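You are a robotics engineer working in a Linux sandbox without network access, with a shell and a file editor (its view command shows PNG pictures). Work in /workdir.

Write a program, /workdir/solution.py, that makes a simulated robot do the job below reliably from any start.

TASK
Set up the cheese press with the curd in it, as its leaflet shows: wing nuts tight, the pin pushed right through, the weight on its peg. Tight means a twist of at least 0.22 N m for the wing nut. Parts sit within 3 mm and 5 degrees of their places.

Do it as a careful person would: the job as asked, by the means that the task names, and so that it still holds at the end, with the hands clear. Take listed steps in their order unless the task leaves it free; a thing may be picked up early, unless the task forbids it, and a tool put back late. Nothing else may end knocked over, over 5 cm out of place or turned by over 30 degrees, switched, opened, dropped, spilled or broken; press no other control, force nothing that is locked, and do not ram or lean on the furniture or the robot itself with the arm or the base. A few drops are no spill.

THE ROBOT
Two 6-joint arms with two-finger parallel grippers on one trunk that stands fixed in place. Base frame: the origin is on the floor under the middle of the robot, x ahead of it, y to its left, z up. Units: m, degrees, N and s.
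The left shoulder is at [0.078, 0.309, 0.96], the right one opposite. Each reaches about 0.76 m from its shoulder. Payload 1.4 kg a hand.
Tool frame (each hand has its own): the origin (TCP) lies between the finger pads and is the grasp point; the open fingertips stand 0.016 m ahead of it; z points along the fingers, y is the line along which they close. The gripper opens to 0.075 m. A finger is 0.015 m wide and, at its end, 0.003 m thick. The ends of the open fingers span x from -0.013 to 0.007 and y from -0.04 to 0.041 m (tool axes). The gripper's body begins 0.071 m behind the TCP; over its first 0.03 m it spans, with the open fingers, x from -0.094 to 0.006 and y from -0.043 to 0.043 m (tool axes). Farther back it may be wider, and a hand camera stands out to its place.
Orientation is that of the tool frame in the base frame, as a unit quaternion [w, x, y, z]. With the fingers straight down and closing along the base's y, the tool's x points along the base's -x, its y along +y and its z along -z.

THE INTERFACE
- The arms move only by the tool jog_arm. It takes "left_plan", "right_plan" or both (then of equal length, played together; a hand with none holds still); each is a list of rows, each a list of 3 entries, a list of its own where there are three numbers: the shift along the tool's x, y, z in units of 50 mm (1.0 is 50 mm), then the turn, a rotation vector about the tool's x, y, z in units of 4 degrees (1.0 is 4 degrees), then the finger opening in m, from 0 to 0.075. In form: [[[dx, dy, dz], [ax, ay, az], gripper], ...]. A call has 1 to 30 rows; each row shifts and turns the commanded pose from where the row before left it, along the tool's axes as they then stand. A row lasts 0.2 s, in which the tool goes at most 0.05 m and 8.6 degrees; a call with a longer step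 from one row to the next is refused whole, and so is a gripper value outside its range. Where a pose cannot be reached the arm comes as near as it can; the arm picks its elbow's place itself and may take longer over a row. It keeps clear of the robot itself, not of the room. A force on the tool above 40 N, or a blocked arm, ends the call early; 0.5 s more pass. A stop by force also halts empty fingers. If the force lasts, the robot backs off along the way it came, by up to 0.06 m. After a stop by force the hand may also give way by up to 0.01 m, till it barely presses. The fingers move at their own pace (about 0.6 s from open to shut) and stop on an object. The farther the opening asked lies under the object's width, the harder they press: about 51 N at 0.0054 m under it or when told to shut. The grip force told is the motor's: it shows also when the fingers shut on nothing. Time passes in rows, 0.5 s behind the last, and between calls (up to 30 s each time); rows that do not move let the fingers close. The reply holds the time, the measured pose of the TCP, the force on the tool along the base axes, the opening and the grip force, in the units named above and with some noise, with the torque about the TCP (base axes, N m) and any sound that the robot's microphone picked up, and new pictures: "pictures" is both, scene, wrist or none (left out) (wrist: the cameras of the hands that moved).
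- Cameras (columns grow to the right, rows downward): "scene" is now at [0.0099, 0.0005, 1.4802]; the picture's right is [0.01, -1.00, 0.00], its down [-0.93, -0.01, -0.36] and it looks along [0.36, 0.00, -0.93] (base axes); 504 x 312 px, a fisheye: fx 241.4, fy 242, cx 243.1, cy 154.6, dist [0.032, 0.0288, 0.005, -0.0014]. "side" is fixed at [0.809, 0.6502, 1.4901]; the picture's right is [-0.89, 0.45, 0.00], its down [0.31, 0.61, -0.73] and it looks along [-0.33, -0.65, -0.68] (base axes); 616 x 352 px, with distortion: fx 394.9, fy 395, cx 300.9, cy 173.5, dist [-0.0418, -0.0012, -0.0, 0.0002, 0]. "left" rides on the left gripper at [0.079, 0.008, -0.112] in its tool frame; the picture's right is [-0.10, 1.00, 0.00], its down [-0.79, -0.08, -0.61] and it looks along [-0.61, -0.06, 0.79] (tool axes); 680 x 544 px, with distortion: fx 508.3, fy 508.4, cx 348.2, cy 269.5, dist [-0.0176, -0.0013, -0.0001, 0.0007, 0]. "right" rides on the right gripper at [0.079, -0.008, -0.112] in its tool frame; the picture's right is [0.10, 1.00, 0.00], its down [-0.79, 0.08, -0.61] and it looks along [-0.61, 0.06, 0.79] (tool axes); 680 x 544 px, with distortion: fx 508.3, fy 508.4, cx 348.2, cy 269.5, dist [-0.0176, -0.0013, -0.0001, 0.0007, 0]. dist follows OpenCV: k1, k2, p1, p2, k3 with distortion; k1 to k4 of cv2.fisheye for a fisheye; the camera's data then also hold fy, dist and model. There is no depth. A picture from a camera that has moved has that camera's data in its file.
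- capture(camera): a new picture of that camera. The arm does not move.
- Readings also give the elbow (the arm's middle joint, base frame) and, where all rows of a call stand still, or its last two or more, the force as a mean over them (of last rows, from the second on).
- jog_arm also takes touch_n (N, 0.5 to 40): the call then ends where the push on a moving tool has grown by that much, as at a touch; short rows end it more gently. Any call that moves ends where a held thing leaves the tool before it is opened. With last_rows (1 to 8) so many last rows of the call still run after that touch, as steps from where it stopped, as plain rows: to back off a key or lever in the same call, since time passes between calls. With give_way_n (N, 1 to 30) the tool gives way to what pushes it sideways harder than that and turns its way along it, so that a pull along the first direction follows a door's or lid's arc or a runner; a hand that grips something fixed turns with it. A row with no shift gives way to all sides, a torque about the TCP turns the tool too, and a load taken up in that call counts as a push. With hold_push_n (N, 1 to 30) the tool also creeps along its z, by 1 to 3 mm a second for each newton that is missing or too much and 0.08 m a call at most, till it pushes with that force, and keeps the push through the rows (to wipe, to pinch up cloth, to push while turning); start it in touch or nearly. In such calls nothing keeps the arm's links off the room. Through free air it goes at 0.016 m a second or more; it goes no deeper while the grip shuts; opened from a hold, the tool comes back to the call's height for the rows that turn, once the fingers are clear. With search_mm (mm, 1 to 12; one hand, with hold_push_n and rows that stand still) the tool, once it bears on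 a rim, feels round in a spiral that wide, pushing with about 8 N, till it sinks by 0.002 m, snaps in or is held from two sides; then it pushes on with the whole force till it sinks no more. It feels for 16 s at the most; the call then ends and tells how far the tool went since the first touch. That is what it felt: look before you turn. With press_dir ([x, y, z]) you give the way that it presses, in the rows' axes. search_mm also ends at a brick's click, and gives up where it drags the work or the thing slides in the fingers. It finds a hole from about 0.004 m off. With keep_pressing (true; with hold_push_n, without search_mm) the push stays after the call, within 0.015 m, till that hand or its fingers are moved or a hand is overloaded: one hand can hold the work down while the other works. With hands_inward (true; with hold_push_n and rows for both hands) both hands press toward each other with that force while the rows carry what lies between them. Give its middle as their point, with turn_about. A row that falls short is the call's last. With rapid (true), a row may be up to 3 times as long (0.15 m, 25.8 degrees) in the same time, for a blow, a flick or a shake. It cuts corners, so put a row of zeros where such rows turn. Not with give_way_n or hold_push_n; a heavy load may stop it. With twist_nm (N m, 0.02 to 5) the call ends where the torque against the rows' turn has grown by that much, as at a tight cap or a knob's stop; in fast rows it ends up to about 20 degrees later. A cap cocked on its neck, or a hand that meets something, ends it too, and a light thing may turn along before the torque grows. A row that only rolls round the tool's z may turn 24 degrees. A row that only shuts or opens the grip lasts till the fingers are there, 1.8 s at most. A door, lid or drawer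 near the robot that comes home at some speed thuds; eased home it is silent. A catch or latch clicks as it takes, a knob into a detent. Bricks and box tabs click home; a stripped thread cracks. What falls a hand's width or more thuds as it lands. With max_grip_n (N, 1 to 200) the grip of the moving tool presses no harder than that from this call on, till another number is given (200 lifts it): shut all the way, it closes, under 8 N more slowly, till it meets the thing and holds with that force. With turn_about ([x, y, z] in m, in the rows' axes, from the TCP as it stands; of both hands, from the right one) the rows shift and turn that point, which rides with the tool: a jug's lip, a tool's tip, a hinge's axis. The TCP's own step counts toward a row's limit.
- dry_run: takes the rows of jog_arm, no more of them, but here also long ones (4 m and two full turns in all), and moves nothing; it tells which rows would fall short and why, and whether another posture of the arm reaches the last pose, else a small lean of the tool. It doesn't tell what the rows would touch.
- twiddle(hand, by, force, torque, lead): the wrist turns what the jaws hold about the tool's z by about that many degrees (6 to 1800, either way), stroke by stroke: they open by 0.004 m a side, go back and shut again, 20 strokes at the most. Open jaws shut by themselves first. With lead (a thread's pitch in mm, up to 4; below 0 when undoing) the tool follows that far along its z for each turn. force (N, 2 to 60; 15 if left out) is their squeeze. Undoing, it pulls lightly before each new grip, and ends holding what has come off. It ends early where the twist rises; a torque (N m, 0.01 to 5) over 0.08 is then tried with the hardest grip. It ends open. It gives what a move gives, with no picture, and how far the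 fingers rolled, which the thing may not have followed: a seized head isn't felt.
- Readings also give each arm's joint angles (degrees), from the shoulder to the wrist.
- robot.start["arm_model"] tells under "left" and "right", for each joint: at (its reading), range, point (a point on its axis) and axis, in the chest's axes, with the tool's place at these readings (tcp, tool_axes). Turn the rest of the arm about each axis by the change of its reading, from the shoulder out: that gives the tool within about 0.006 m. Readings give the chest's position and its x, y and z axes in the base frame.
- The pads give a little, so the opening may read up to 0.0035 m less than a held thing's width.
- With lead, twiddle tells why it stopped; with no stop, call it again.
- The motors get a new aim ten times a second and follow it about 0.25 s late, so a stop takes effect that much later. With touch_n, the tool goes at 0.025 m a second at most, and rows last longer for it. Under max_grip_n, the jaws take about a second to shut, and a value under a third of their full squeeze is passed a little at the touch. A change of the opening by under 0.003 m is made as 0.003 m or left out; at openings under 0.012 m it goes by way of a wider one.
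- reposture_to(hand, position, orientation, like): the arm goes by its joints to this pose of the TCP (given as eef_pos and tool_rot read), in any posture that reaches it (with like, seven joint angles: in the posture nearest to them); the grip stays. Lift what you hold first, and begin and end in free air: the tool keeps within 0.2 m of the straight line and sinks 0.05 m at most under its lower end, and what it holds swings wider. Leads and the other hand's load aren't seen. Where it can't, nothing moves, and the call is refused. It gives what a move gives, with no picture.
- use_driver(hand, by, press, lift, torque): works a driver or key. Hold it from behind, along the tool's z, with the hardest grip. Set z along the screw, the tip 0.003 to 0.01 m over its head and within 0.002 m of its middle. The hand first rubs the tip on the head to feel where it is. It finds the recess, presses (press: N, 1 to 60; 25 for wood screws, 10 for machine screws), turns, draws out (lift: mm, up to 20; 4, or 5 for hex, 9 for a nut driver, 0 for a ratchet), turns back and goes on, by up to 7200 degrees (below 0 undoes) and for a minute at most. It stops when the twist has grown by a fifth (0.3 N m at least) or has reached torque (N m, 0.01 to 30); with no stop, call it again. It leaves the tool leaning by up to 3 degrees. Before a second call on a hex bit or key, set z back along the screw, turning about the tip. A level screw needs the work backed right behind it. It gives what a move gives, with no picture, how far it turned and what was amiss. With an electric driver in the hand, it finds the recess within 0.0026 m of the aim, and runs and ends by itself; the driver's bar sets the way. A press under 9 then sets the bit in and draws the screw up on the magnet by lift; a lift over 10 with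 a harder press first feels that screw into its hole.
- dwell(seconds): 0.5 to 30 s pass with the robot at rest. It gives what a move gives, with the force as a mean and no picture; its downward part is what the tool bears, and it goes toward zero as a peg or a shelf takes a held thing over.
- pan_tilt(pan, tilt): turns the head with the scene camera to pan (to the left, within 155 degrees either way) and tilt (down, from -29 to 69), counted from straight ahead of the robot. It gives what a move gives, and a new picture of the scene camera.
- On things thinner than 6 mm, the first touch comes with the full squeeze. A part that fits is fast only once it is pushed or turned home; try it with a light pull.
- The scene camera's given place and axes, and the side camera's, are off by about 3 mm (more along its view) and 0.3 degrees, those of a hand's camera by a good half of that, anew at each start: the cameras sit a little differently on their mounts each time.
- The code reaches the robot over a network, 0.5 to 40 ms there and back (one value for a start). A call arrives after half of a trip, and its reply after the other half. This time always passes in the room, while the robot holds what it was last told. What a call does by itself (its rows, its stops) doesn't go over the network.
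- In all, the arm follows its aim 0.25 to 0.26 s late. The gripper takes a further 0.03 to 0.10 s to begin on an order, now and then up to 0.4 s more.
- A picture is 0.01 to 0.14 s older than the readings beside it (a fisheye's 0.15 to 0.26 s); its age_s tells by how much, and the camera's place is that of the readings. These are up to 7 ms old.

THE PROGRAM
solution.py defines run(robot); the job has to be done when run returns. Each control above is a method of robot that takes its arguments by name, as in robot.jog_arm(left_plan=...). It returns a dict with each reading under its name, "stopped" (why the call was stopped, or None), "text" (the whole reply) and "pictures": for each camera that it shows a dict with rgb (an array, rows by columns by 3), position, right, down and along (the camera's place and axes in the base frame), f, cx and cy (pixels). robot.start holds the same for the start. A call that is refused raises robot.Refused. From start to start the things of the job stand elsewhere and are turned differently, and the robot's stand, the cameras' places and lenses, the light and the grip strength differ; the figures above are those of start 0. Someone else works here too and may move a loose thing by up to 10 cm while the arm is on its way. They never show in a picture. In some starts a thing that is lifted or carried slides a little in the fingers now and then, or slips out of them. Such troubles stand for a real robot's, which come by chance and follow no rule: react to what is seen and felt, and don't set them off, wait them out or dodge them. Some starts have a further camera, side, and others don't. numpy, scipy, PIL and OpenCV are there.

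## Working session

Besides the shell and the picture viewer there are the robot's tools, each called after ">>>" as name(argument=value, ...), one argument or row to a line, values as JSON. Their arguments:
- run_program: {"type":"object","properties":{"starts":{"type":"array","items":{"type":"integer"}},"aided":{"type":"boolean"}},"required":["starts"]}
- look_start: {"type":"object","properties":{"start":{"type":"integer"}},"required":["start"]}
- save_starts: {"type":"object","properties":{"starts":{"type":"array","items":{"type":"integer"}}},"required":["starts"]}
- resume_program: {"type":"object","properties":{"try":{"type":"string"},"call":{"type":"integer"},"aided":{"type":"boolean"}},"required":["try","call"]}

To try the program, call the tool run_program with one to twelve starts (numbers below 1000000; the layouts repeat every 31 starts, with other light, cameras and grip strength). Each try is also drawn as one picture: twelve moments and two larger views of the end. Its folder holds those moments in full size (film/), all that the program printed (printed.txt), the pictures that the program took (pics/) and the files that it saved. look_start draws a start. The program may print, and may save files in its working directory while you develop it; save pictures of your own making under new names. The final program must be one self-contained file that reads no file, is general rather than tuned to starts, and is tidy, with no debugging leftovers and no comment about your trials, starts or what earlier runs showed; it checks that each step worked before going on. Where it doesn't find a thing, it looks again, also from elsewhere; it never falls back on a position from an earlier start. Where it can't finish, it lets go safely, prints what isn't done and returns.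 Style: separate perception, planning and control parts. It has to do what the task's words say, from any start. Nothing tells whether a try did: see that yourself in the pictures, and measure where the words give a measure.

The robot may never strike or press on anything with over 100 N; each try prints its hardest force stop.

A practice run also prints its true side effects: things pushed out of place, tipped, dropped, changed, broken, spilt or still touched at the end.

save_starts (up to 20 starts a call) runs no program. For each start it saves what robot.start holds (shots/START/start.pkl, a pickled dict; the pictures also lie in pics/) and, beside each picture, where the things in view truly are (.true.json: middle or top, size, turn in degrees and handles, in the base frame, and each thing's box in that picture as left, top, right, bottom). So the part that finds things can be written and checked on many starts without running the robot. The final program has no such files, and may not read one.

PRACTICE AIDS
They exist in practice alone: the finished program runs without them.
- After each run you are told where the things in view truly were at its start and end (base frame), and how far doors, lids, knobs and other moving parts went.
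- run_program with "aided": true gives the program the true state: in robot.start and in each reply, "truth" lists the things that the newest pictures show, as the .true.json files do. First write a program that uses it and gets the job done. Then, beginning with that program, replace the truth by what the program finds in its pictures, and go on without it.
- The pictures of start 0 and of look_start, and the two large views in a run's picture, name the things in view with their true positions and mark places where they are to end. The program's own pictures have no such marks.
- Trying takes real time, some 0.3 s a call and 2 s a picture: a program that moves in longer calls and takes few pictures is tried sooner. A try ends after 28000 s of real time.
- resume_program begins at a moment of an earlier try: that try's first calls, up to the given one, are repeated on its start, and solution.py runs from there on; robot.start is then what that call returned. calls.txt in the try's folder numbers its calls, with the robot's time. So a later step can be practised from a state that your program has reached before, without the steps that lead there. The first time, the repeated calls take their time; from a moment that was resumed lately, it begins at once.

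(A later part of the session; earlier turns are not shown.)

```bash
cd /workdir; ls; wc -l src/*; cat build.sh; cat dev/x_run.py; cat dev/harness.py; ls runs | tail -5
```

```text
__pycache__
build.sh
ck
dev
pics
runs
shots
solution.py
src
start0
tmp
   287 src/00_head.py
   115 src/10_parts.py
    97 src/15_chain.py
   139 src/20_frames.py
   254 src/22_view.py
   304 src/24_search.py
   181 src/26_scene.py
   166 src/50_space.py
   478 src/52_moves.py
   293 src/70_rig.py
   406 src/80_hands.py
   162 src/90_job.py
  2882 total
#!/bin/bash
# usage: build.sh [extra files...]  -> solution.py (src + extras); lib.py is src only
cd /workdir; cat src/*.py > dev/lib.py; cat src/*.py dev/harness.py > dev/hlib.py; cat src/*.py "$@" > solution.py; python -m py_compile solution.py
UNTIL = 99
def run(robot):
    job, label, extra = begin(robot); steps = job.steps()[:UNTIL]; Job.TRIES = 3
    while job.done < len(steps) and job.attempt(*steps[job.done]):
        job.done += 1; checkpoint(f'{job.done}{steps[job.done - 1][0].split()[-1]}')
    say('END', job.done, 'of', len(steps), 'mishaps', job.mishaps)


# ---------------- dev harness ----------------
import pickle, sys, types, os, time, glob, io
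np.set_printoptions(suppress=True, precision=1, linewidth=200)
_G = globals(); _PIN = dict(PINCHES, N=NUT_PINCHES, L=LEVELLING_PINCHES)
class _P(pickle.Pickler):
    def persistent_id(self, o):
        if isinstance(o, type) and _G.get(o.__name__) is o and o.__module__ == __name__: return ('g', o.__name__)
        if o is pose_of: return ('g', 'pose_of')
        if isinstance(o, Shape) and o in SHAPES.values(): return ('s', next(k for k, v in SHAPES.items() if v is o))
        if isinstance(o, Pinch): return ('p', *next((k, v.index(o)) for k, v in _PIN.items() if o in v))
        if o is _S.get('robot'): return ('r',)
        if isinstance(o, Sheet): return ('n',)
class _U(pickle.Unpickler):
    def persistent_load(self, p):
        return _G[p[1]] if p[0] == 'g' else SHAPES[p[1]] if p[0] == 's' else _PIN[p[1]][p[2]] if p[0] == 'p' else _S.get('robot') if p[0] == 'r' else None
_S = {'n': 0, 'robot': object()}
def _vget(v):
    return dict(lens=v.lens, camera=v.camera, postures=v.postures, png=cv2.imencode('.png', v.rgb, [cv2.IMWRITE_PNG_COMPRESSION, 1])[1])
def _vset(v, d):
    l = d['lens']; rgb = cv2.imdecode(d['png'], 1)
    View.__init__(v, dict(rgb=rgb, f=1, cx=0, cy=0), d['camera'], {}); v.lens, v.postures = l, d['postures']
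View.__getstate__, View.__setstate__ = _vget, _vset
Table.__getstate__ = lambda t: {k: v for k, v in t.__dict__.items() if k not in ('sheet', 'blue')}
def dump(o, path):
    with open(path, 'wb') as f: _P(f).dump(o)
def undump(path):
    with open(path, 'rb') as f: return _U(f).load()
def now(): return _S['job'].rig.reading['t']
_print = print
def say(*a): _print(f'{now():.0f}', *a, flush=True)
def print(*a, **k): say('!!', *a) if 'job' in _S and not k else _print(*a, **k)
def checkpoint(label, **extra):
    job = _S['job']; job.rig.note(job.rig.robot.dwell(seconds=0.5)); job.rig.reading = {k: v for k, v in job.rig.reading.items() if k != 'pictures'}
    dump((job, label, extra), f'ck_{now():.1f}_{label}.pkl'); say('== CK', label, 'call', job.rig.calls, 'cpu %.0f' % time.process_time())
class Tap:
    def __init__(s, robot): s._r = robot; s.start = robot.start; s.Refused = robot.Refused
    def __getattr__(s, name):
        def call(**k):
            r = getattr(s._r, name)(**k); rig = _S['job'].rig; rig.calls = getattr(rig, 'calls', 0) + 1
            notes = [l for l in r.get('text', '').split('\n') if (l.split(':')[0] not in r or isinstance(r[l.split(':')[0]], str)) and l.strip()]
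            if notes and name != 'capture': say('  NOTE', name, ' | '.join(notes)[:400])
            return r
        return call
def begin(robot):
    robot = _S['robot'] = Tap(robot); t = robot.start['t']
    if t < 0.01:
        _S['job'] = Job(robot); return _S['job'], None, {}
    start = os.getcwd().split('_start')[-1].split('_')[0]
    found = sorted((abs(float(os.path.basename(p).split('_')[1]) - t) > 0.2, -os.path.getmtime(p), p) for p in glob.glob(f'/workdir/runs/*_start{start}*/ck_*.pkl'))
    for bad, _, path in found:
        job, label, extra = undump(path)
        off = max(norm(np.array(job.rig.reading[h + '_eef_pos']) - robot.start[h + '_eef_pos']) for h in HANDS)
        if off < 0.002 or bad: break
    print('resume', path, t, 'off %.1f mm' % (off / MM)); assert not bad
    fresh = seats()
    for a, b in zip(fresh, job.seats): a.thing = b.thing
    for a in job.rig.arms.values():
        if not hasattr(a, 'friction'): a.friction, a.play = Friction(), np.zeros(6)
    for x in job.scene.things: x.shape = x.shape if x.parent in HANDS and x.kind == 'curd' else SHAPES[x.kind]
    job.seats = fresh; _S['job'] = job
    job.rig.calls = min((abs(float(c[1]) - t), int(c[0])) for c in map(str.split, open(os.path.dirname(path) + '/calls.txt')) if c[3] == 'dwell')[1]
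    return job, label, extra
_follow = Scene.follow
def _logged(self, views, free, seen=None, reaches=(8, 4, 3)):
    if 'job' not in _S: return _follow(self, views, free, seen, reaches)
    before = [t.middle(views[-1].postures) for t in free]
    _follow(self, views, free, seen, reaches)
    if free and _S.get('log', True) and not (seen and len(free) > 1 and reaches != (3, 3)):
        _S['n'] += 1; t = free[-1]; dump((self, views, free, seen, reaches), f'v{_S["n"]:03d}.pkl')
        _S['last'] = f'v{_S["n"]} {t.kind} fit ' + '/'.join('%.2f' % self.fit(t, [v]) for v in views)
        if not seen or len(free) == 1: say(' ', _S['last'], 'moved', (t.middle(views[-1].postures) - before[-1]) / MM)
Scene.follow = _logged
_catch = Scene.catch
def _caught(self, thing, views, seen=None):
    if 'job' not in _S: return _catch(self, thing, views, seen)
    before = thing.middle(views[-1].postures); log, _S['log'] = _S.get('log', True), False
    r = _catch(self, thing, views, seen); _S['log'] = log
    _S['n'] += 1; dump((self, views, [thing], seen, ()), f'v{_S["n"]:03d}.pkl')
    say(f'  v{_S["n"]} catch {thing.kind} {r:.2f} moved', (thing.middle(views[-1].postures) - before) / MM); return r
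Scene.catch = _caught
def trace(cls, name, show):
    f = getattr(cls, name)
    def g(self, *a, **k):
        r = f(self, *a, **k); s = show(self, r, *a, **k)
        if s: say(s)
        return r
    setattr(cls, name, g)
def _tools(h): return ' '.join(f'{k[0]}{(a.joints() / DEG).round().astype(int)}' for k, a in h.arms.items())
trace(Hands, 'measure', lambda s, r, *a, **k: f'  {_S["last"]} lift {r[0]/MM:.1f}/{s.docking.seat.depth/MM:.0f} aside {s.docking.offsets(s.rig.postures())[1].ravel()/MM} tilt {r[2]/DEG:.1f} inhand {s.docking.thing.error.value[:3]/MM}{s.docking.thing.error.value[3:]/DEG} base {s.scene.all("base")[0].error.value[[0, 1, 5]] / [MM, MM, DEG]}')
trace(Scene, 'confirm', lambda s, r, t, v: f'confirm {t.kind} {r} fit {s.fit(t, v):.2f} local {t.local()[:3, 3] / MM}')
trace(Levelling, 'best', lambda s, r, q: f'level {r.hand} pinch {LEVELLING_PINCHES.index(r.pinch)} cost {r.cost:.1f} with gap {s.table(q[None]).min():.1f}')
trace(Turning, 'take', lambda s, r, nut: f'turn {r[0].hand} pinch {NUT_PINCHES.index(r[0].pinch)} cost {r[0].cost * r[1] - 8:.1f} tilt {angle_between(r[0].take[:3, 2], -Z)/DEG:.0f} angle {r[1]/DEG:.0f}')
trace(Rig, 'settle', lambda s, r, arm, tool: f'    settle {(arm.tool() - tool)[:3, 3]/MM}')
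trace(Rig, 'grip', lambda s, r, a, o, f=None: f'  grip {a.hand} gap {a.gap/MM:.1f} force {s.reading[a.hand + "_gripper_force"]}' if o == 0 else '')
trace(Mover, 'plan', lambda s, r, g: f'plan {s.kind} {r[0].hand} pinch {PINCHES[s.kind].index(r[0].pinch)} cost {r[0].cost:.1f} tilt {angle_between((s.thing.pose() @ r[0].take)[:3, 2], -Z)/DEG:.0f}' + ('' if r[1].exact else ' -> stage'))
trace(Hands, 'inspect', lambda s, r, t, rad: f'inspect {t.kind} {r} at {t.middle()/MM} yaw {np.arctan2(t.pose()[1,0], t.pose()[0,0])/DEG:.1f} tilt {angle_between(t.pose()[:3,2], Z)/DEG:.1f}')
trace(Drag, 'grasp', lambda s, r, p, rod, way, after: r.hand and f'drag {r.hand} rod {rod/MM:.0f} way {way/MM} cost {r.cost:.1f} z {r.pinch.point[2]/MM:.0f} from {s.base.pose()[:2,3]/MM} {np.arctan2(s.base.pose()[1,0], s.base.pose()[0,0])/DEG:.1f} to {after[:2,3]/MM} {np.arctan2(after[1,0], after[0,0])/DEG:.1f}')
trace(Hands, 'reach_for', lambda s, r, arm, t, take: f'  reach {r} miss {(inverse(t.pose() @ take.take) @ arm.tool())[:3, 3] / MM}')
trace(Rig, 'stroke', lambda s, r, arm, st, tool, short=0: f'    stroke {short/MM:.0f} miss {(carry(arm.tool(), st.focus) - carry(st.before(tool, short), st.focus))/MM}')
trace(Hands, 'screw', lambda s, r, nut, take, a: f'screw {r} angle {a/DEG:.0f} gap {nut.local()[2,3]/MM - BRIDGE_TOP:.2f}')
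trace(Arm, 'twist', lambda s, r, *a: f'    twist {r:.2f} read {_S["job"].rig.reading[s.hand + "_wrist_torque"][2]} lag {(s.aim - s.posture.read)/DEG}')
trace(Rig, 'scrub', lambda s, r, *a: '    scrub')
trace(Scene, 'review', lambda s, r, v: 'review ' + ', '.join(f'{t.kind} {(t.middle()/MM).round().astype(int)} {s.fit(t, v):.2f}' for t in s.loose() if t.kind != 'board'))
trace(Hands, 'watch', lambda s, r, *a, **k: '' if r else '  NO VIEWPOINT')
045_start2
046_start2
047_start2
048_start2
049_start2
```

```bash
cd /workdir; cat src/90_job.py
```

```text
# ======================================================================================
# The job
# ======================================================================================

class Job:
    """The leaflet's steps, each checked and tried again if it goes wrong."""

    TRIES = 5
    HEAD_TURNS = ((0, 62), (8, 55), (-8, 68))

    def __init__(self, robot):
        self.hands, self.seats = Hands(robot), seats()
        self.rig, self.scene = self.hands.rig, self.hands.scene
        self.done = self.mishaps = 0

    def steps(self):
        """Pairs of a step's name and of what does it."""
        steps = [("finding the parts", self.survey), ("clearing the base", self.clear_base),
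                 ("bringing the base within reach", self.bring_base)]
        for seat in self.seats:
            steps.append((f"fitting the {seat.kind}", functools.partial(self.install, seat)))
            if seat.kind == "nut":
                steps.append(("tightening the nut", functools.partial(self.tighten, seat)))
        return steps + [("taking the hands clear", self.hands.park)]

    def attempt(self, name, step):
        for _ in range(self.TRIES):
            try:
                step()
                return True
            except (Trouble, ValueError) as trouble:
                print(f"While {name}: {trouble}.")
                self.mishaps += 1
                self.recover()
        return False

    def recover(self):
        """Empties and parks the hands, and finds the press again."""
        for _ in range(3):
            try:
                self.hands.disengage()
                if self.done:
                    self.find_base()
                for hand, arm in self.hands.arms.items():
                    if self.scene.held(hand):
                        self.hands.unload(arm)
                return self.hands.park()
            except (Trouble, ValueError) as trouble:
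                print(f"While clearing up: {trouble}.")

    # ---- Finding things ----

    def survey(self):
        hands, scene = self.hands, self.scene
        scene.unseen_height = 0.16
        hands.park()
        head_view = self.rig.look_from_head(*self.HEAD_TURNS[self.mishaps % 3])
        scene.learn_table(head_view)
        scene.learn_things(head_view, hands.look_round(8))
        if not scene.all("base"):
            raise Trouble("the base is not to be seen")
        scene.unseen_height = 0
        for thing in scene.things:
            thing.recentre()

    def review(self):
        """Looks over the whole table again, for what has been missed, moved or dropped."""
        self.hands.park()
        self.scene.unseen_height = 0.12
        try:
            views = self.hands.look_round(7)
        finally:
            self.scene.unseen_height = 0
        self.scene.review(views)

    def find(self, kind, place):
        """The loose part of a kind that lies nearest to a place, seen from close by."""
        for _ in range(3):
            for thing in sorted(set(self.scene.all(kind)) & set(self.scene.loose()), key=lambda t: norm(t.middle() - place)):
                if self.hands.inspect(thing, 0.04) or self.hands.inspect(thing, 0.14):
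                    return thing
                self.scene.things.remove(thing)
            self.review()
        raise Trouble(f"the {kind} is not to be seen")

    def find_base(self):
        base, = self.scene.all("base")
        if not any(self.hands.inspect(base, radius) for radius in (0.06, 0.15, 0.15)):
            raise Trouble("the base is not to be seen")

    # ---- The steps ----

    def clear_base(self):
        """Puts aside what lies on the base."""
        for kind, place in [(thing.kind, thing.middle()) for thing in self.scene.on_base()]:
            thing = self.find(kind, place)
            mover = Mover(self.scene, self.hands.parked(), thing)
            stage = mover.staging()
            take, = mover.takes(thing.pose()[None], stage)
            if take.hand and thing in self.scene.on_base():
                if not self.hands.pick(thing, take):
                    raise Trouble(f"the {kind} has been moved")
                self.hands.put_down(self.hands.arms[take.hand], stage)

    def bring_base(self):
        base, = self.scene.all("base")
        drag = Drag(self.scene, base)
        for _ in range(6):
            for rod, way, after in drag.plan(self.scene.loose()):
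                take = drag.grasp(self.hands.parked(), rod, way, after)
                if take.hand:
                    break
            else:
                return
            self.hands.drag(base, take, way, after)
            self.hands.park()
            self.find_base()

    def fetch(self, seat):
        """Takes a part in a way in which it reaches its seat; tells the arm that holds it."""
        hands, scene = self.hands, self.scene
        host = scene.all(seat.host)[0]
        place = carry(host.pose(), seat.pose[:3, 3])
        for _ in range(6):
            thing = self.find(seat.kind, place)
            take, goal = Mover(scene, hands.parked(), thing).plan(goal_of(seat, host.pose()))
            if hands.pick(thing, take):
                if goal.exact:
                    return hands.arms[take.hand]
                hands.put_down(hands.arms[take.hand], goal)
            place = thing.middle()
        raise Trouble(f"the {seat.kind} cannot be brought to its place")

    def install(self, seat):
        hands, (base,) = self.hands, self.scene.all("base")
        base.assume(levelled(base.pose()), STANDING)
        arm = self.fetch(seat)
        thing = self.scene.held(arm.hand)
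        hands.present(arm, seat)
        (hands.insert_pin if seat.kind == "pin" else hands.insert)(arm)
        hands.leave(arm)
        seat.thing = thing

    def tighten(self, seat):
        turning = Turning(self.scene, self.hands.parked(), seat)
        for _ in range(40):
            if self.hands.screw(seat.thing, *turning.take(seat.thing)):
                return
        raise Trouble("the nut does not get tight")


def run(robot):
    job = Job(robot)
    steps = job.steps()
    while job.done < len(steps) and job.attempt(*steps[job.done]):
        job.done += 1
    if job.done < len(steps):
        print("Not done: " + ", ".join(name for name, _ in steps[job.done:]) + ".")
    else:
        print("The press is set up.")
```

```bash
cd /workdir; export OMP_NUM_THREADS=1 OPENBLAS_NUM_THREADS=1; cat tmp/two.sh; ./build.sh dev/harness.py dev/x_run.py; (tmp/two.sh dev/dry.py /workdir/tmp/j/base_start@/ck.pkl > tmp/dry_all.txt 2>&1 &) ; cat src/52_moves.py
```

```text
#!/bin/bash
# two.sh SCRIPT [PATTERN]: run over all cached layouts on 2 CPUs
export OMP_NUM_THREADS=1 OPENBLAS_NUM_THREADS=1; cd /workdir
f() { for s in "$@"; do echo "${P//@/$s}"; done; }; P=${2:-@}
L=(${LAY:-$(ls tmp/j | grep survey | sed 's/.*start//' | sort -n)}); n=$(( (${#L[@]} + 1) / 2 ))
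python $1 $(f ${L[@]:0:$n}) > tmp/o1.txt 2>&1 & python $1 $(f ${L[@]:$n}) > tmp/o2.txt 2>&1; wait; cat tmp/o1.txt tmp/o2.txt


class Pinch:
    """A way to take a part, in millimetres: where, along which line the fingers close, how wide it
    is there, and how far the fingertips pass that place. The hand may come from any side of that
    line, up to a lean from the part's z. A skewed pinch comes turned about the part's length, and rolls
    the part more or less straight."""

    def __init__(self, point, closing, width, bite, cost=0, margin=9, skew=0, exact=True, lean=180):
        self.point, self.width, self.cost, self.exact = np.array(point) * MM, width * MM, cost, exact
        self.opening = min(WIDE_OPEN, (width + 2 * margin) * MM)
        self.closing = unit(closing)
        first = unit(np.cross(closing, X if abs(closing[2]) else Z))
        ways = rotation(self.closing * np.arange(0, 360, 15)[:, None] * DEG) @ first
        ways, self.skew = ways[angle_between(ways, -Z) < (lean + 1) * DEG], abs(skew)
        axes = np.array([np.c_[np.cross(y, z), y, z] for y in both(self.closing) for z in ways])
        self.holds = pose_of(axes, self.point + axes[..., 2] * (bite * MM - FINGERTIP))
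        self.takes = turn(X * skew * DEG, self.point) @ self.holds

    @functools.cache
    def clear_of(self, shape):
        """Which of the takes bring the open hand round the part without touching it."""
        probes = hand_probes(self.opening)
        gaps = [shape.distance(carry(self.takes, probes - Z * back)).min(axis=1) for back in np.linspace(0, BACK, 4)]
        return np.flatnonzero(np.min(gaps, axis=0) > 2 * MM)


def skewed(point, closing, width, bite, cost=3, margin=9, skews=(-38, -20, 20, 38)):
    return [Pinch(point, closing, width, bite, cost + abs(skew) / 10, margin, skew, False) for skew in skews]


def peg_pinches(cost):
    return [Pinch((LEVER_PEG, 0, 31), rotation(Z * yaw * DEG) @ X, 8, bite, cost + abs(yaw) / 40 + extra, exact=False, lean=lean)
            for yaw in (0, -30, 30, -60, 60, 90) for bite, extra, lean in ((6, 0, 90), (3, 0.5, 30), (0.5, 1, 60), (-1.5, 2, 45))]


PINCHES = {
    "base": [Pinch((0, 0, z), Y, 8, 13, z / 12, 12) for z in (60, 80, 95, 110)],
    "dish": [Pinch((0, 48.7, 13), Y, 3, 6, margin=6), Pinch((0, 48.5, 15), Y, 3, 4, 1.5, 7),
             *skewed((0, 48.7, 14), Y, 3, 5, 3, 8, (-15, -25, -35, -45))],
    "mould": [Pinch((0, 0, 38), Y, 67, 10), Pinch((31.7, 0, 44), X, 4, 8, 4)],
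    "curd": [Pinch((0, 0, 32), Y, 54, 5), Pinch((0, 0, 20), Y, 54, 8, 4, exact=False)],
    "follower": [Pinch((0, 0, 21), Y, 28, 6), Pinch((0, 0, 7), Y, 58, 4, 4, 7, exact=False)],
    "pillar": [Pinch((0, 0, 72), Y, 26, 9), Pinch((0, 0, 55), Y, 26, 8, 1, 6), Pinch((0, 0, 82), Y, 26, 5, 2, 6)],
    "bridge": [Pinch((x, 0, 10), Y, 38, 6, abs(x + 5) / 30) for x in (-45, -5, 25, -70, 65)]
    + [Pinch((PIVOT[0], 0, 48), Y, 31, 10, 1), Pinch((10, 0, 8), Z, 16, 8, 2, exact=False)]
    + [Pinch((PIVOT[0], y, 48), X, 22, 8, 2) for y in both(11.5)],
    "nut": [Pinch((0, 0, 7), rotation(Z * yaw * DEG) @ Y, 17, 4.5, abs(yaw) / 20) for yaw in (0, -25, 25)]
    + [Pinch((0, 0, 13), X, 37, 5, 4, exact=False), Pinch((0, 0, 5.5), Z, 11, 5, 3, 6, exact=False),
       *[Pinch((x, 0, 8), Y, 17, 3, 2.5 + abs(x), 5, exact=not x) for x in (0, 3)],
       Pinch((16, 0, 14), Y, 3.4, 3, 5, 6, exact=False)],
    "plunger": [Pinch((0, 0, 51), Y, 22, 6.5), Pinch((0, 0, 51), Y, 22, 4.5, 1.5, 5),
                Pinch((0, 0, 28), Y, 14, 4, 3, 6, exact=False)],
    "lever": [Pinch((x, 0, 13), Y, 14, 8, abs(x - 10) / 40) for x in (-30, 10, 50, 80)]
    + [Pinch((x, 0, 11), Z, 22, 4.5, 2 + abs(x) / 40, exact=False) for x in (0, -40, 40, -90, 75)]
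    + [Pinch((x, 0, 13), Y, 14, 8, 4, exact=False) for x in (-70, -100)]
    + [Pinch((x, 0, 20), Y, 14, 4, 4 + abs(x) / 100, 6, exact=False) for x in (-100, -60, 0, 70)]
    + peg_pinches(4) + [Pinch((LEVER_PEG, 0, z), X, 8, 2, 6, 6, exact=False) for z in (37, 40)]
    + [pinch for x in (0, -80, 70) for pinch in skewed((x, 0, 14), Y, 14, 5, 3 + abs(x) / 40)
       + skewed((x, 0, 11), Z, 22, 2, 3 + abs(x) / 40)],
    "pin": [Pinch((0, 0, 12), Y, 16, 5.5), Pinch((0, 0, 12), X, 18.6, 5.5, 0.5), Pinch((0, 0, 12), X, 18.6, 4, 2, 5),
            Pinch((0, 0, -9.5), Z, 55, 3, 4, 7, exact=False)]
    + [Pinch((0, 0, z), X, 6, 4, 3, 7, exact=False) for z in (-14, -29)],
    "weight": [Pinch((0, 0, 16), Y, 44, 9), Pinch((0, 0, 16), Y, 44, 8, 1.5, 5)],
}
NUT_PINCHES = [Pinch((0, 0, 7), Y, 17, 4.5), Pinch((0, 0, 13), X, 37, 5, 1), Pinch((0, 0, 8.5), Y, 17, 3, 2)]
LEVELLING_PINCHES = peg_pinches(0) + [Pinch((x, 0, 13), Y, 14, 7, 1.5) for x in (55, 78)]
SQUEEZE = {"base": 20, "mould": 13, "curd": 4.8, "lever": 40, "pin": 18, "weight": 45}
BURDEN = {"weight": 3.2, "curd": 0.9, "dish": 1, "bridge": 1, "mould": 0.6, "lever": 0.5}
STAGE_RESTS = {"pillar": [-Z, X], "plunger": [X - 0.08 * Z], "nut": [-Z, Y]}
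BACK = 0.045
GRAZE = -0.005
FIRM_TWIST = 0.26
PIN_PUSH = 2.6
AT_LEVER, IN_LEVER = 0.0295, 0.025
STANDING = spread_of([6, 6, 0.3], [0.25, 0.25, 4])
SEATED = spread_of([0.9, 0.9, 0.3], [0.15, 0.15, 0.35])
ON_THREAD = spread_of([0.3, 0.3, 1], [0.5, 0.5, 12])
IN_FORK = spread_of([2, 1, 0.15], [0.3, 0.05, 1])
PINNED = spread_of([0.3, 0.6, 0.3], [0.5, 0.8, 1.5])


class Seat:
    """Where a part belongs on another, in millimetres.

    The part comes from the way and is this deep in its fit when it sits; one stroke takes it in by its
    entry. A snug fit is felt for with a push, in newtons. The foci are what has to meet the fit, and the
    slack tells how little it matters if they are off. A drop is a height from which the part may be let go.
    Left to itself, the part makes the turn of its tipping.
    """

    def __init__(self, kind, host, place, depth, entry=0.7, push=0, foci=((0, 0, 0),), way=Z, drops=(0,), slack=1,
                 spread=SEATED, tipping=np.eye(4)):
        self.kind, self.host, self.way, self.depth, self.entry = kind, host, way, depth * MM, entry * MM
        self.push, self.slack, self.spread, self.tipping = push, slack, spread, tipping
        self.pose = pose_of(rotation(align(Z, way)), np.array(place) * MM)
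        self.foci, self.drops = np.array(foci) * MM, np.array(drops) * MM
        self.turns = symmetries("dish" if kind in ROUND + ("nut", "pin") else kind)
        self.thing = None


def seats():
    """The leaflet's steps in their order."""
    bridge, nut, lever = BRIDGE_TOP - 16, BRIDGE_TOP + THREAD, np.subtract(PIVOT, LEVER_HOLE)
    return [Seat("dish", "base", (PRESS_AXIS, 0, DECK), 7, 7.5),
            Seat("mould", "dish", (0, 0, 4), 4, 4.5),
            Seat("curd", "mould", (0, 0, 3), 49, 27, drops=(22, 26, 30), spread=spread_of([2, 2, 0.5], 0.5)),
            Seat("follower", "mould", (0, 0, 43), 9, 9.5),
            *[Seat("pillar", "base", (x, 0, DECK), ROD_TOP - DECK, push=2.5) for x in RODS],
            Seat("bridge", "base", (PRESS_AXIS, 0, bridge), ROD_TOP - bridge, push=2.5,
                 foci=grid(both(ROD_SPAN), [0], [0])),
            *[Seat("nut", "base", (x, 0, nut), ROD_TOP - nut, push=2.5, spread=ON_THREAD) for x in RODS],
            Seat("plunger", "bridge", (0, 0, -19), 35, push=2.5),
            Seat("lever", "bridge", (lever[0], 0, lever[1]), 22, 6, foci=[(LEVER_HOLE[0], 0, 0)], slack=(1.5, 1, 1),
                 spread=IN_FORK, tipping=turn(Y * 2.75 * DEG, (0.009, 0, 0.039))),
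            Seat("pin", "bridge", (PIVOT[0], -15.5, PIVOT[1]), 37, 7, foci=[(0, 0, -37)], way=-Y,
                 spread=spread_of([0.3, 1.5, 0.3], [0.5, 15, 0.5])),
            Seat("weight", "lever", (LEVER_PEG, 0, 22), 16, push=1.5)]


def tool_costs(space, stations, gap):
    """How awkward each run of tool poses is; infinite where it is out of reach or blocked.

    The first two poses of a run are checked for room, with the fingers this far apart.
    """
    costs = np.full(stations.shape[:-3], np.inf)
    index = np.nonzero(stations[..., 0, 2, 2] < 0.15)
    joints = space.chain.solve(stations[index])
    spare = space.chain.spare(joints).min(axis=1)
    radius = norm((stations[index][:, 0, :3, 3] - space.chain.foot)[:, :2])
    keep = (spare > 3 * DEG) & (radius > 0.2) & (np.abs(joints[:, 0, 0]) < 85 * DEG)
    index, joints, spare = tuple(i[keep] for i in index), joints[keep], spare[keep]
    room = space.room(joints[:, 0], hand_probes(gap))
    room[room > GRAZE] = np.minimum(room[room > GRAZE], space.room(joints[room > GRAZE, 1], hand_probes(gap)))
    tilt = angle_between(stations[index][:, 0, :3, 2], -Z)
    costs[index] = (np.interp(spare / DEG, [3, 10, 25], [4, 1, 0]) + (tilt / (50 * DEG)) ** 2
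                    + ((joints[:, 0, 4] - 90 * DEG) / (45 * DEG)) ** 2 + (joints[:, 0, 5] / (140 * DEG)) ** 2
                    + np.interp(room, [GRAZE, 0.003, 0.007, 0.015], [20, 5, 2, 0], left=np.inf))
    return costs


def pick_costs(space, poses, takes, opening):
    """A table by take and by pose of the part."""
    tools = poses @ takes[:, None]
    return tool_costs(space, np.stack([tools, tools @ shift(-Z * BACK), shift(Z * BACK) @ tools], axis=2), opening)


def place_costs(space, goals, holds, width, stroke):
    """A table by hold and by goal; the part comes in over the stroke."""
    tools = goals @ holds[:, None]
    stations = np.stack([tools, shift(stroke) @ tools, tools @ shift(-Z * 0.035)], axis=2)
    return tool_costs(space, stations, min(WIDE_OPEN, width + 0.01))


class Goal:
    """The poses in which a part may be put down, what each costs, and the stroke that leads there."""

    def __init__(self, poses, stroke, costs=0, exact=False):
        self.poses, self.stroke, self.costs, self.exact = poses, stroke, costs, exact

    def table(self, space, holds, width):
        return place_costs(space, self.poses, holds, width, self.stroke) + self.costs


class Levelling:
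    """The takes with which a hand can hold the lever while the other one pushes the pin."""

    def __init__(self, scene, postures, hand):
        lever, = scene.all("lever")
        space = Space(scene, hand, postures, [lever], scene.press())
        self.chain, self.pusher, self.takes = space.chain, space.other[0], []
        for pinch in LEVELLING_PINCHES:
            tools = pinch.takes[pinch.clear_of(lever.shape)]
            costs = pinch.cost + pick_costs(space, lever.pose()[None], tools, pinch.opening)[:, 0]
            self.takes += [Take(cost, hand, pinch, tool) for cost, tool in zip(costs, tools) if cost < np.inf]
        self.joints = self.chain.solve(lever.pose() @ np.reshape([take.take for take in self.takes], (-1, 4, 4)))

    def table(self, pushing):
        """Costs by posture of the arm that pushes and by take."""
        apart = self.pusher.apart(pushing, self.chain, self.joints)
        return [take.cost for take in self.takes] + np.interp(apart, [0.035, 0.045, 0.08], [100, 4, 0])

    def best(self, pushing):
        if not self.takes:
            raise Trouble("no hand can hold the lever")
        return self.takes[np.argmin(self.table(pushing[None])[0])]


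class PinGoal(Goal):
    """There has to be room to twist the pin, and for the other hand to hold the lever."""

    def __init__(self, *args, **options):
        super().__init__(*args, **options)
        self.levellings = {}

    def table(self, space, holds, width):
        costs, helper = super().table(space, holds, width), other_than(space.limb.hand)
        costs = np.max([np.roll(costs, turns, axis=1) for turns in (-1, 0, 1)], axis=0)
        if helper not in self.levellings:
            self.levellings[helper] = Levelling(space.scene, space.postures, helper)
        rows, columns = np.nonzero(costs < np.inf)
        pushing = space.chain.solve(shift(self.stroke / 2) @ self.poses[columns] @ holds[rows])
        costs[rows, columns] += self.levellings[helper].table(pushing).min(axis=1, initial=100) / 2
        return costs


def goal_of(seat, host_pose):
    way = spin(host_pose, seat.way)
    poses = shift(way * seat.drops[:, None])[:, None] @ host_pose @ seat.pose @ seat.turns
    return (PinGoal if seat.kind == "pin" else Goal)(poses.reshape(-1, 4, 4), way * (seat.depth + 0.015 - seat.drops[0]),
                                                     np.repeat(seat.drops / 0.008, len(seat.turns)), exact=True)


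class Docking:
    """A held part on its way into its seat; its lift is how far it still has to go."""

    def __init__(self, space, thing, host, seat, width):
        self.thing, self.host, self.seat, self.trim = thing, host, seat, np.zeros(3)
        goal = goal_of(seat, host.pose())
        costs = goal.table(space, inverse(thing.local())[None], width)[0]
        if costs.min() == np.inf:
            raise Trouble(f"the {thing.kind} does not reach its place as it is held")
        drop, turned = divmod(np.argmin(costs), len(seat.turns))
        self.home, self.drop, self.eyes = seat.pose @ seat.turns[turned], seat.drops[drop], [thing.parent]

    def way(self):
        """The direction out of the seat."""
        return spin(self.host.pose(), self.seat.way)

    def pose(self, lift):
        return self.host.pose() @ shift(self.seat.way * lift) @ self.home

    def tool(self, lift):
        return self.pose(lift) @ inverse(self.thing.local())

    def offsets(self, postures):
        """How far each focus is from its place: along the way, and to the side."""
        pose = inverse(self.host.pose()) @ self.thing.pose(postures)
        offsets = carry(pose, self.seat.foci) - carry(self.home, self.seat.foci)
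        lifts = offsets @ self.seat.way
        return lifts, offsets - np.outer(lifts, self.seat.way)

    def errors(self, postures):
        """The part's lift, how far it is off to the side, and its tilt."""
        lifts, aside = self.offsets(postures)
        tilt = angle_between(self.thing.pose(postures)[:3, 2], self.pose(0)[:3, 2])
        return lifts.mean(), norm(aside / self.seat.slack).max(), tilt

    def missed(self, postures, rng):
        """The part has not gone in: the next stroke is aimed against the miss, and a little elsewhere."""
        miss = self.offsets(postures)[1].mean(axis=0).clip(-2 * MM, 2 * MM)
        self.trim = self.trim / 2 + spin(self.host.pose(), np.cross(self.seat.way, rng.normal(0, 0.3 * MM, 3)) - miss / 3)

    def settle(self, postures):
        """The part is let go: it stays about where it is held, but straight and down on its seat."""
        aside = self.offsets(postures)[1].mean(axis=0)
        self.thing.assume(self.seat.tipping @ shift(aside / 2) @ self.home, self.seat.spread, self.host,
                          self.seat.foci.mean(axis=0))

    def sights(self, others):
        """Places just off the part and off the others, where they are about to meet."""
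        bodies = [[(self.thing.shape, self.pose(self.seat.depth))], [(t.shape, t.pose()) for t in others]]
        found = []
        for own, facing in (bodies, bodies[::-1]):
            points = np.vstack([carry(pose, shape.skin[:, 0] + 0.003 * shape.skin[:, 1]) for shape, pose in own])
            foci = carry(self.pose(self.seat.depth), self.seat.foci)
            gaps = np.min([shape.distance(carry(inverse(pose), points)) for shape, pose in facing], axis=0)
            found.append(points[np.argsort(gaps + 0.3 * norm(points[:, None] - foci).min(axis=1))[:80:2]])
        return np.vstack(found)


class Take:
    """A hand's pinch on a part: the tool's pose in the part's axes, and the part's turn that the pinch counts from."""

    def __init__(self, cost, hand=None, pinch=None, tool=np.eye(4), turned=np.eye(4)):
        self.cost, self.hand, self.pinch, self.take, self.turned = cost, hand, pinch, turned @ tool, turned

    def attach(self, thing, tool, gap):
        """The fingers have shut on the part: they centre it, turn it to their pads, and squash the curd."""
        pose, pinch = inverse(tool) @ thing.pose() @ self.turned, self.pinch
        closing = spin(pose, pinch.closing)
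        roll = align(closing, Y * np.sign(closing[1])) * (0.7 if pinch.skew else 1)
        pose = turn(roll, carry(pose, pinch.point)) @ pose
        pose = shift(-Y * carry(pose, pinch.point)[1]) @ pose
        thing.assume(pose, spread_of([2.5, 1, 2.5], [1.5 + pinch.skew / 3, 5, 2]), self.hand, inverse(pose)[:3, 3])
        thing.shape = squashed_curd(gap) if thing.kind == "curd" else thing.shape


class Mover:
    """Chooses the hand and the pinch that bring a part to a goal, by way of the table if need be."""

    def __init__(self, scene, postures, thing):
        self.scene, self.postures, self.thing, self.kind = scene, postures, thing, thing.kind
        self.turns, self.placings = symmetries(thing.kind), {}

    def placing(self, hand, pinch, goal, rows):
        """For these holds of a pinch, the cost of the best way to the goal."""
        costs = self.placings.setdefault((hand, pinch, goal), np.full(len(pinch.holds), np.nan))
        new = rows[np.isnan(costs[rows])]
        if len(new):
            space = Space(self.scene, hand, self.postures, [self.thing], self.scene.press())
            costs[new] = goal.table(space, pinch.holds[new], pinch.width).min(axis=1)
        return pinch.cost + costs[rows]

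    def takes(self, poses, goal):
        """For each pose of the part, the best take that brings it to the goal."""
        best, turned = [Take(np.inf)] * len(poses), (poses[:, None] @ self.turns).reshape(-1, 4, 4)
        for pinch, hand in itertools.product(PINCHES[self.kind], HANDS):
            if pinch.cost >= max(take.cost for take in best) or goal.exact and not pinch.exact:
                continue
            rows = pinch.clear_of(SHAPES[self.kind])
            if goal.exact:
                rows = rows[self.placing(hand, pinch, goal, rows) < np.inf]
            space = Space(self.scene, hand, self.postures, [self.thing], self.scene.things)
            costs = pick_costs(space, turned, pinch.takes[rows], pinch.opening)
            rows, costs = (table[costs.min(axis=1) < np.inf] for table in (rows, costs))
            costs = (costs + self.placing(hand, pinch, goal, rows)[:, None]).reshape(-1, len(poses), len(self.turns))
            for i in np.flatnonzero(costs.min(axis=(0, 2), initial=np.inf) < [take.cost for take in best]):
                row, column = divmod(np.argmin(costs[:, i]), len(self.turns))
                best[i] = Take(costs[:, i].min(), hand, pinch, pinch.takes[rows[row]], self.turns[column])
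        return best

    def stages(self, count, downs=None):
        """Poses of the part on free and level places within reach, many of them within both arms' reach."""
        scene, rng, found = self.scene, self.scene.rng, []
        space = Space(scene, "left", self.postures, [self.thing, *scene.all("board")])
        rests = [resting(self.kind, down) for down in downs or STAGE_RESTS.get(self.kind, RESTS[self.kind][:1])]
        places = scene.cells(0.006)
        nearer, farther = np.sort([norm(places - limb.chain.foot[:2]) for limb in scene.limbs.values()], axis=0)
        odds = (0.27 < nearer) * (nearer < 0.58) * np.where(farther < 0.64, 5, 1)
        for place in rng.choice(places, 4000, p=odds / odds.sum()):
            pose = shift([*place, scene.ground(place[None])[0]]) @ turn(Z * rng.uniform(0, 2 * np.pi))
            pose = pose @ rests[rng.integers(len(rests))]
            points = carry(pose, SHAPES[self.kind].sparse)
            rim = (points[:, None, :2] + grid(*[both(0.012)] * 2)).reshape(-1, 2)
            if rim[:, 0].min() > scene.table.near + 0.03 and np.ptp(scene.ground(rim)) == 0:
                points[:, 2] = np.maximum(points[:, 2], TABLE_TOP + 0.03)
                if space.distance(points).min() > 0.029 and scene.ground(rim)[0] < TABLE_TOP + 0.02:
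                    found.append(pose)
            if len(found) == count:
                break
        if not found:
            raise Trouble(f"there is no room to put the {self.kind} down")
        return np.array(found)

    def staging(self, onward=None):
        """The goal of putting the part down: anywhere, or where it can be taken on to a further goal."""
        poses = self.stages(400 if onward and onward.exact and self.kind not in ROUND else 60)
        costs = np.array([take.cost + 3 for take in self.takes(poses, onward)]) if onward else np.zeros(len(poses))
        best, turns = np.argsort(costs)[:30 if self.kind in ROUND else 150], self.turns[::2 if self.kind in ROUND else 1]
        return Goal((poses[best, None] @ turns).reshape(-1, 4, 4), Z * 0.03, np.repeat(costs[best], len(turns)))

    def as_held(self):
        """The goal of lowering the part to the table without turning it upright."""
        return Goal(self.stages(200, [-self.thing.pose(self.postures)[2, :3]]), Z * 0.03)

    def plan(self, goal):
        """The first take, and the goal to which it goes: the given one, or a stage on the way there."""
        plans = []
        for good_enough in (11, 40, np.inf):
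            goal = self.staging(goal) if plans else goal
            plans.append((self.takes(self.thing.pose()[None], goal)[0], goal))
            if min(take.cost for take, _ in plans) < good_enough:
                return min(plans, key=lambda plan: plan[0].cost)
        raise Trouble(f"no hand can take the {self.kind}")


class Turning:
    """Strokes that screw a nut down, from what each hold costs at each yaw of the nut on the base."""

    STEP, STEPS = 10 * DEG, 36

    def __init__(self, scene, postures, seat):
        down = scene.all("base")[0].pose() @ seat.pose @ shift(-Z * THREAD * MM)
        poses, self.takes = down @ turn(-Z * self.STEP * np.arange(self.STEPS)[:, None]), []
        for hand, pinch in itertools.product(HANDS, NUT_PINCHES):
            holds = pinch.holds[(pinch.holds[:, 2, 2] < -0.45) & (pinch.holds[:, :3, 1] @ pinch.closing > 0)]
            tools = poses @ holds[:, None]
            costs = tool_costs(Space(scene, hand, postures, [seat.thing], scene.press()),
                               np.stack([tools, tools @ shift(-Z * (BACK + 0.015))], axis=2), pinch.opening)
            self.takes += [Take(row + pinch.cost, hand, pinch, hold) for row, hold in zip(costs, holds)]

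    def take(self, nut):
        """The take that begins the next stroke, and the angle from there to the stroke's end."""
        options = []
        for take, flip in itertools.product(self.takes, symmetries("nut")):
            first, past = divmod(-np.arctan2(*(nut.local() @ flip)[1::-1, 0]), self.STEP)
            worst = np.maximum.accumulate(np.roll(take.cost, -int(first))[:self.STEPS // 2 + 2])[2:]
            angles = self.STEP * (2 + np.arange(len(worst))) - past
            best = np.argmin((worst + 8) / angles)
            options.append((Take((worst[best] + 8) / angles[best], take.hand, take.pinch, take.take, flip), angles[best]))
        take, angle = min(options, key=lambda option: option[0].cost)
        if take.cost == np.inf:
            raise Trouble("no hand can turn the nut")
        return take, angle


def levelled(pose):
    """The nearest pose that stands flat on the table."""
    return pose_of(rotation(Z * np.arctan2(pose[1, 0], pose[0, 0])), [*pose[:2, 3], TABLE_TOP])


def rod_tops(base):
    return carry(base, np.array([(x, 0, ROD_TOP) for x in RODS]) * MM)


class Drag:
    """Pulls at a rod that bring the base to where the hands can work on it."""

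    GYRATION = 0.13
    PIN_AND_PEG = np.array([(-71, -60, 0), (129, 0, 0)]) * MM

    def __init__(self, scene, base):
        self.scene, self.base = scene, base
        rim = base.shape.edges[:, 0]
        self.rim = thinned(rim[rim[:, 2] < 5 * MM], 0.015) + Z * 0.002
        self.arms = np.array([limb.chain.foot[:2] for limb in scene.limbs.values()])

    def costs(self, poses):
        """How poorly the base stands at each pose: rods, pin or peg far from their arms, a foot at the table's edge."""
        rods = norm(rod_tops(poses)[..., None, :2] - self.arms).min(axis=-1)
        pin, peg = np.moveaxis(carry(poses, self.PIN_AND_PEG)[..., :2], -2, 0)
        pusher = (pin[..., 1] < peg[..., 1]).astype(int)
        beyond = [*rods.T - 0.42, np.abs(norm(pin - self.arms[pusher]) - 0.425) - 0.12, norm(peg - self.arms[1 - pusher]) - 0.65]
        return (np.sum(np.maximum(beyond, 0) ** 2, axis=0) / 0.03 ** 2
                + (np.maximum(0.008 - self.footing(poses), 0) / 0.002) ** 2)

    def footing(self, poses):
        """How far the nearest foot is from the table's edge."""
        return carry(poses, FEET * MM)[..., 0].min(axis=-1) - self.scene.table.near

    def gaps(self, poses, things):
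        points = carry(poses, self.rim)
        gaps = [t.shape.distance(carry(inverse(t.pose()), points + Z * up)) for t in things for up in (0, 0.014)]
        return np.min(gaps + [self.scene.room_distance(points + Z * 0.03)], axis=(0, -1))

    def pulls(self, pose, things):
        """For both rods and many directions: rod, shift and the base's pose after each step of the pull."""
        rods, angles = grid(np.array(RODS) * MM, np.arange(0, 360, 12) * DEG).T
        ways, poses = np.c_[np.cos(angles), np.sin(angles), 0 * rods], np.tile(pose, (len(rods), 1, 1))
        least, step, found = np.clip(self.gaps(pose, things) - 0.5 * MM, -0.003, 0.012), 0.01, []
        for count in range(1, 25):
            arms = np.cross(Z, poses[:, :3, 0] * rods[:, None])
            swing = np.sum(arms * ways, axis=1) * step / (self.GYRATION ** 2 + rods ** 2)
            poses = shift(ways * step - arms * swing[:, None]) @ turn(Z * swing[:, None], poses[:, :3, 3]) @ poses
            free = (self.gaps(poses, things) > (least if count > 1 else least - 0.002)) & (self.footing(poses) > min(0.014, self.footing(pose)))
            rods, ways, poses = rods[free], ways[free], poses[free]
            found += [(rod, way * step * count, after) for rod, way, after in zip(rods, ways, poses) if count > 1]
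            if not free.any():
                break
        return found

    def grasp(self, postures, rod, way, after):
        """The best take of a rod for a pull."""
        best, about = Take(np.inf), shift(X * rod) @ symmetries("dish")
        for hand, pinch in itertools.product(HANDS, PINCHES["base"]):
            spaces = [Space(self.scene, hand, postures, without, [self.base]) for without in ([], [self.base])]
            spaces[1].bodies.append((self.base.shape, after, spaces[1].nearer))
            costs = pinch.cost + pick_costs(spaces[0], self.base.pose() @ about, pinch.takes, pinch.opening)
            rows, columns = np.nonzero(costs < min(best.cost, 30))
            takes = about[columns] @ pinch.takes[rows]
            costs = costs[rows, columns] + pick_costs(spaces[1], (shift(way) @ self.base.pose())[None], takes,
                                                      pinch.opening)[:, 0]
            if costs.size and costs.min() < best.cost:
                best = Take(costs.min(), hand, pinch, takes[np.argmin(costs)])
        return best

    def plan(self, things):
        """Pulls worth making, the best first, looking one pull ahead."""
        now, pulls = self.costs(self.base.pose()), self.pulls(self.base.pose(), things)
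        if now < 1 or not pulls:
            return []
        costs = self.costs(np.array([after for *_, after in pulls])) + [3 * norm(way) for _, way, _ in pulls]
        if costs.min() > 1.5:
            for i in {*np.argsort(costs)[:6], *self.scene.rng.permutation(len(pulls))[:14]}:
                ahead = [after for *_, after in self.pulls(pulls[i][2], things)] + [pulls[i][2]]
                costs[i] = min(costs[i], self.costs(np.array(ahead)).min() + 1 + 0.02 * costs[i])
        return [pulls[i] for i in np.argsort(costs)[:30] if costs[i] < now - 0.5]
```

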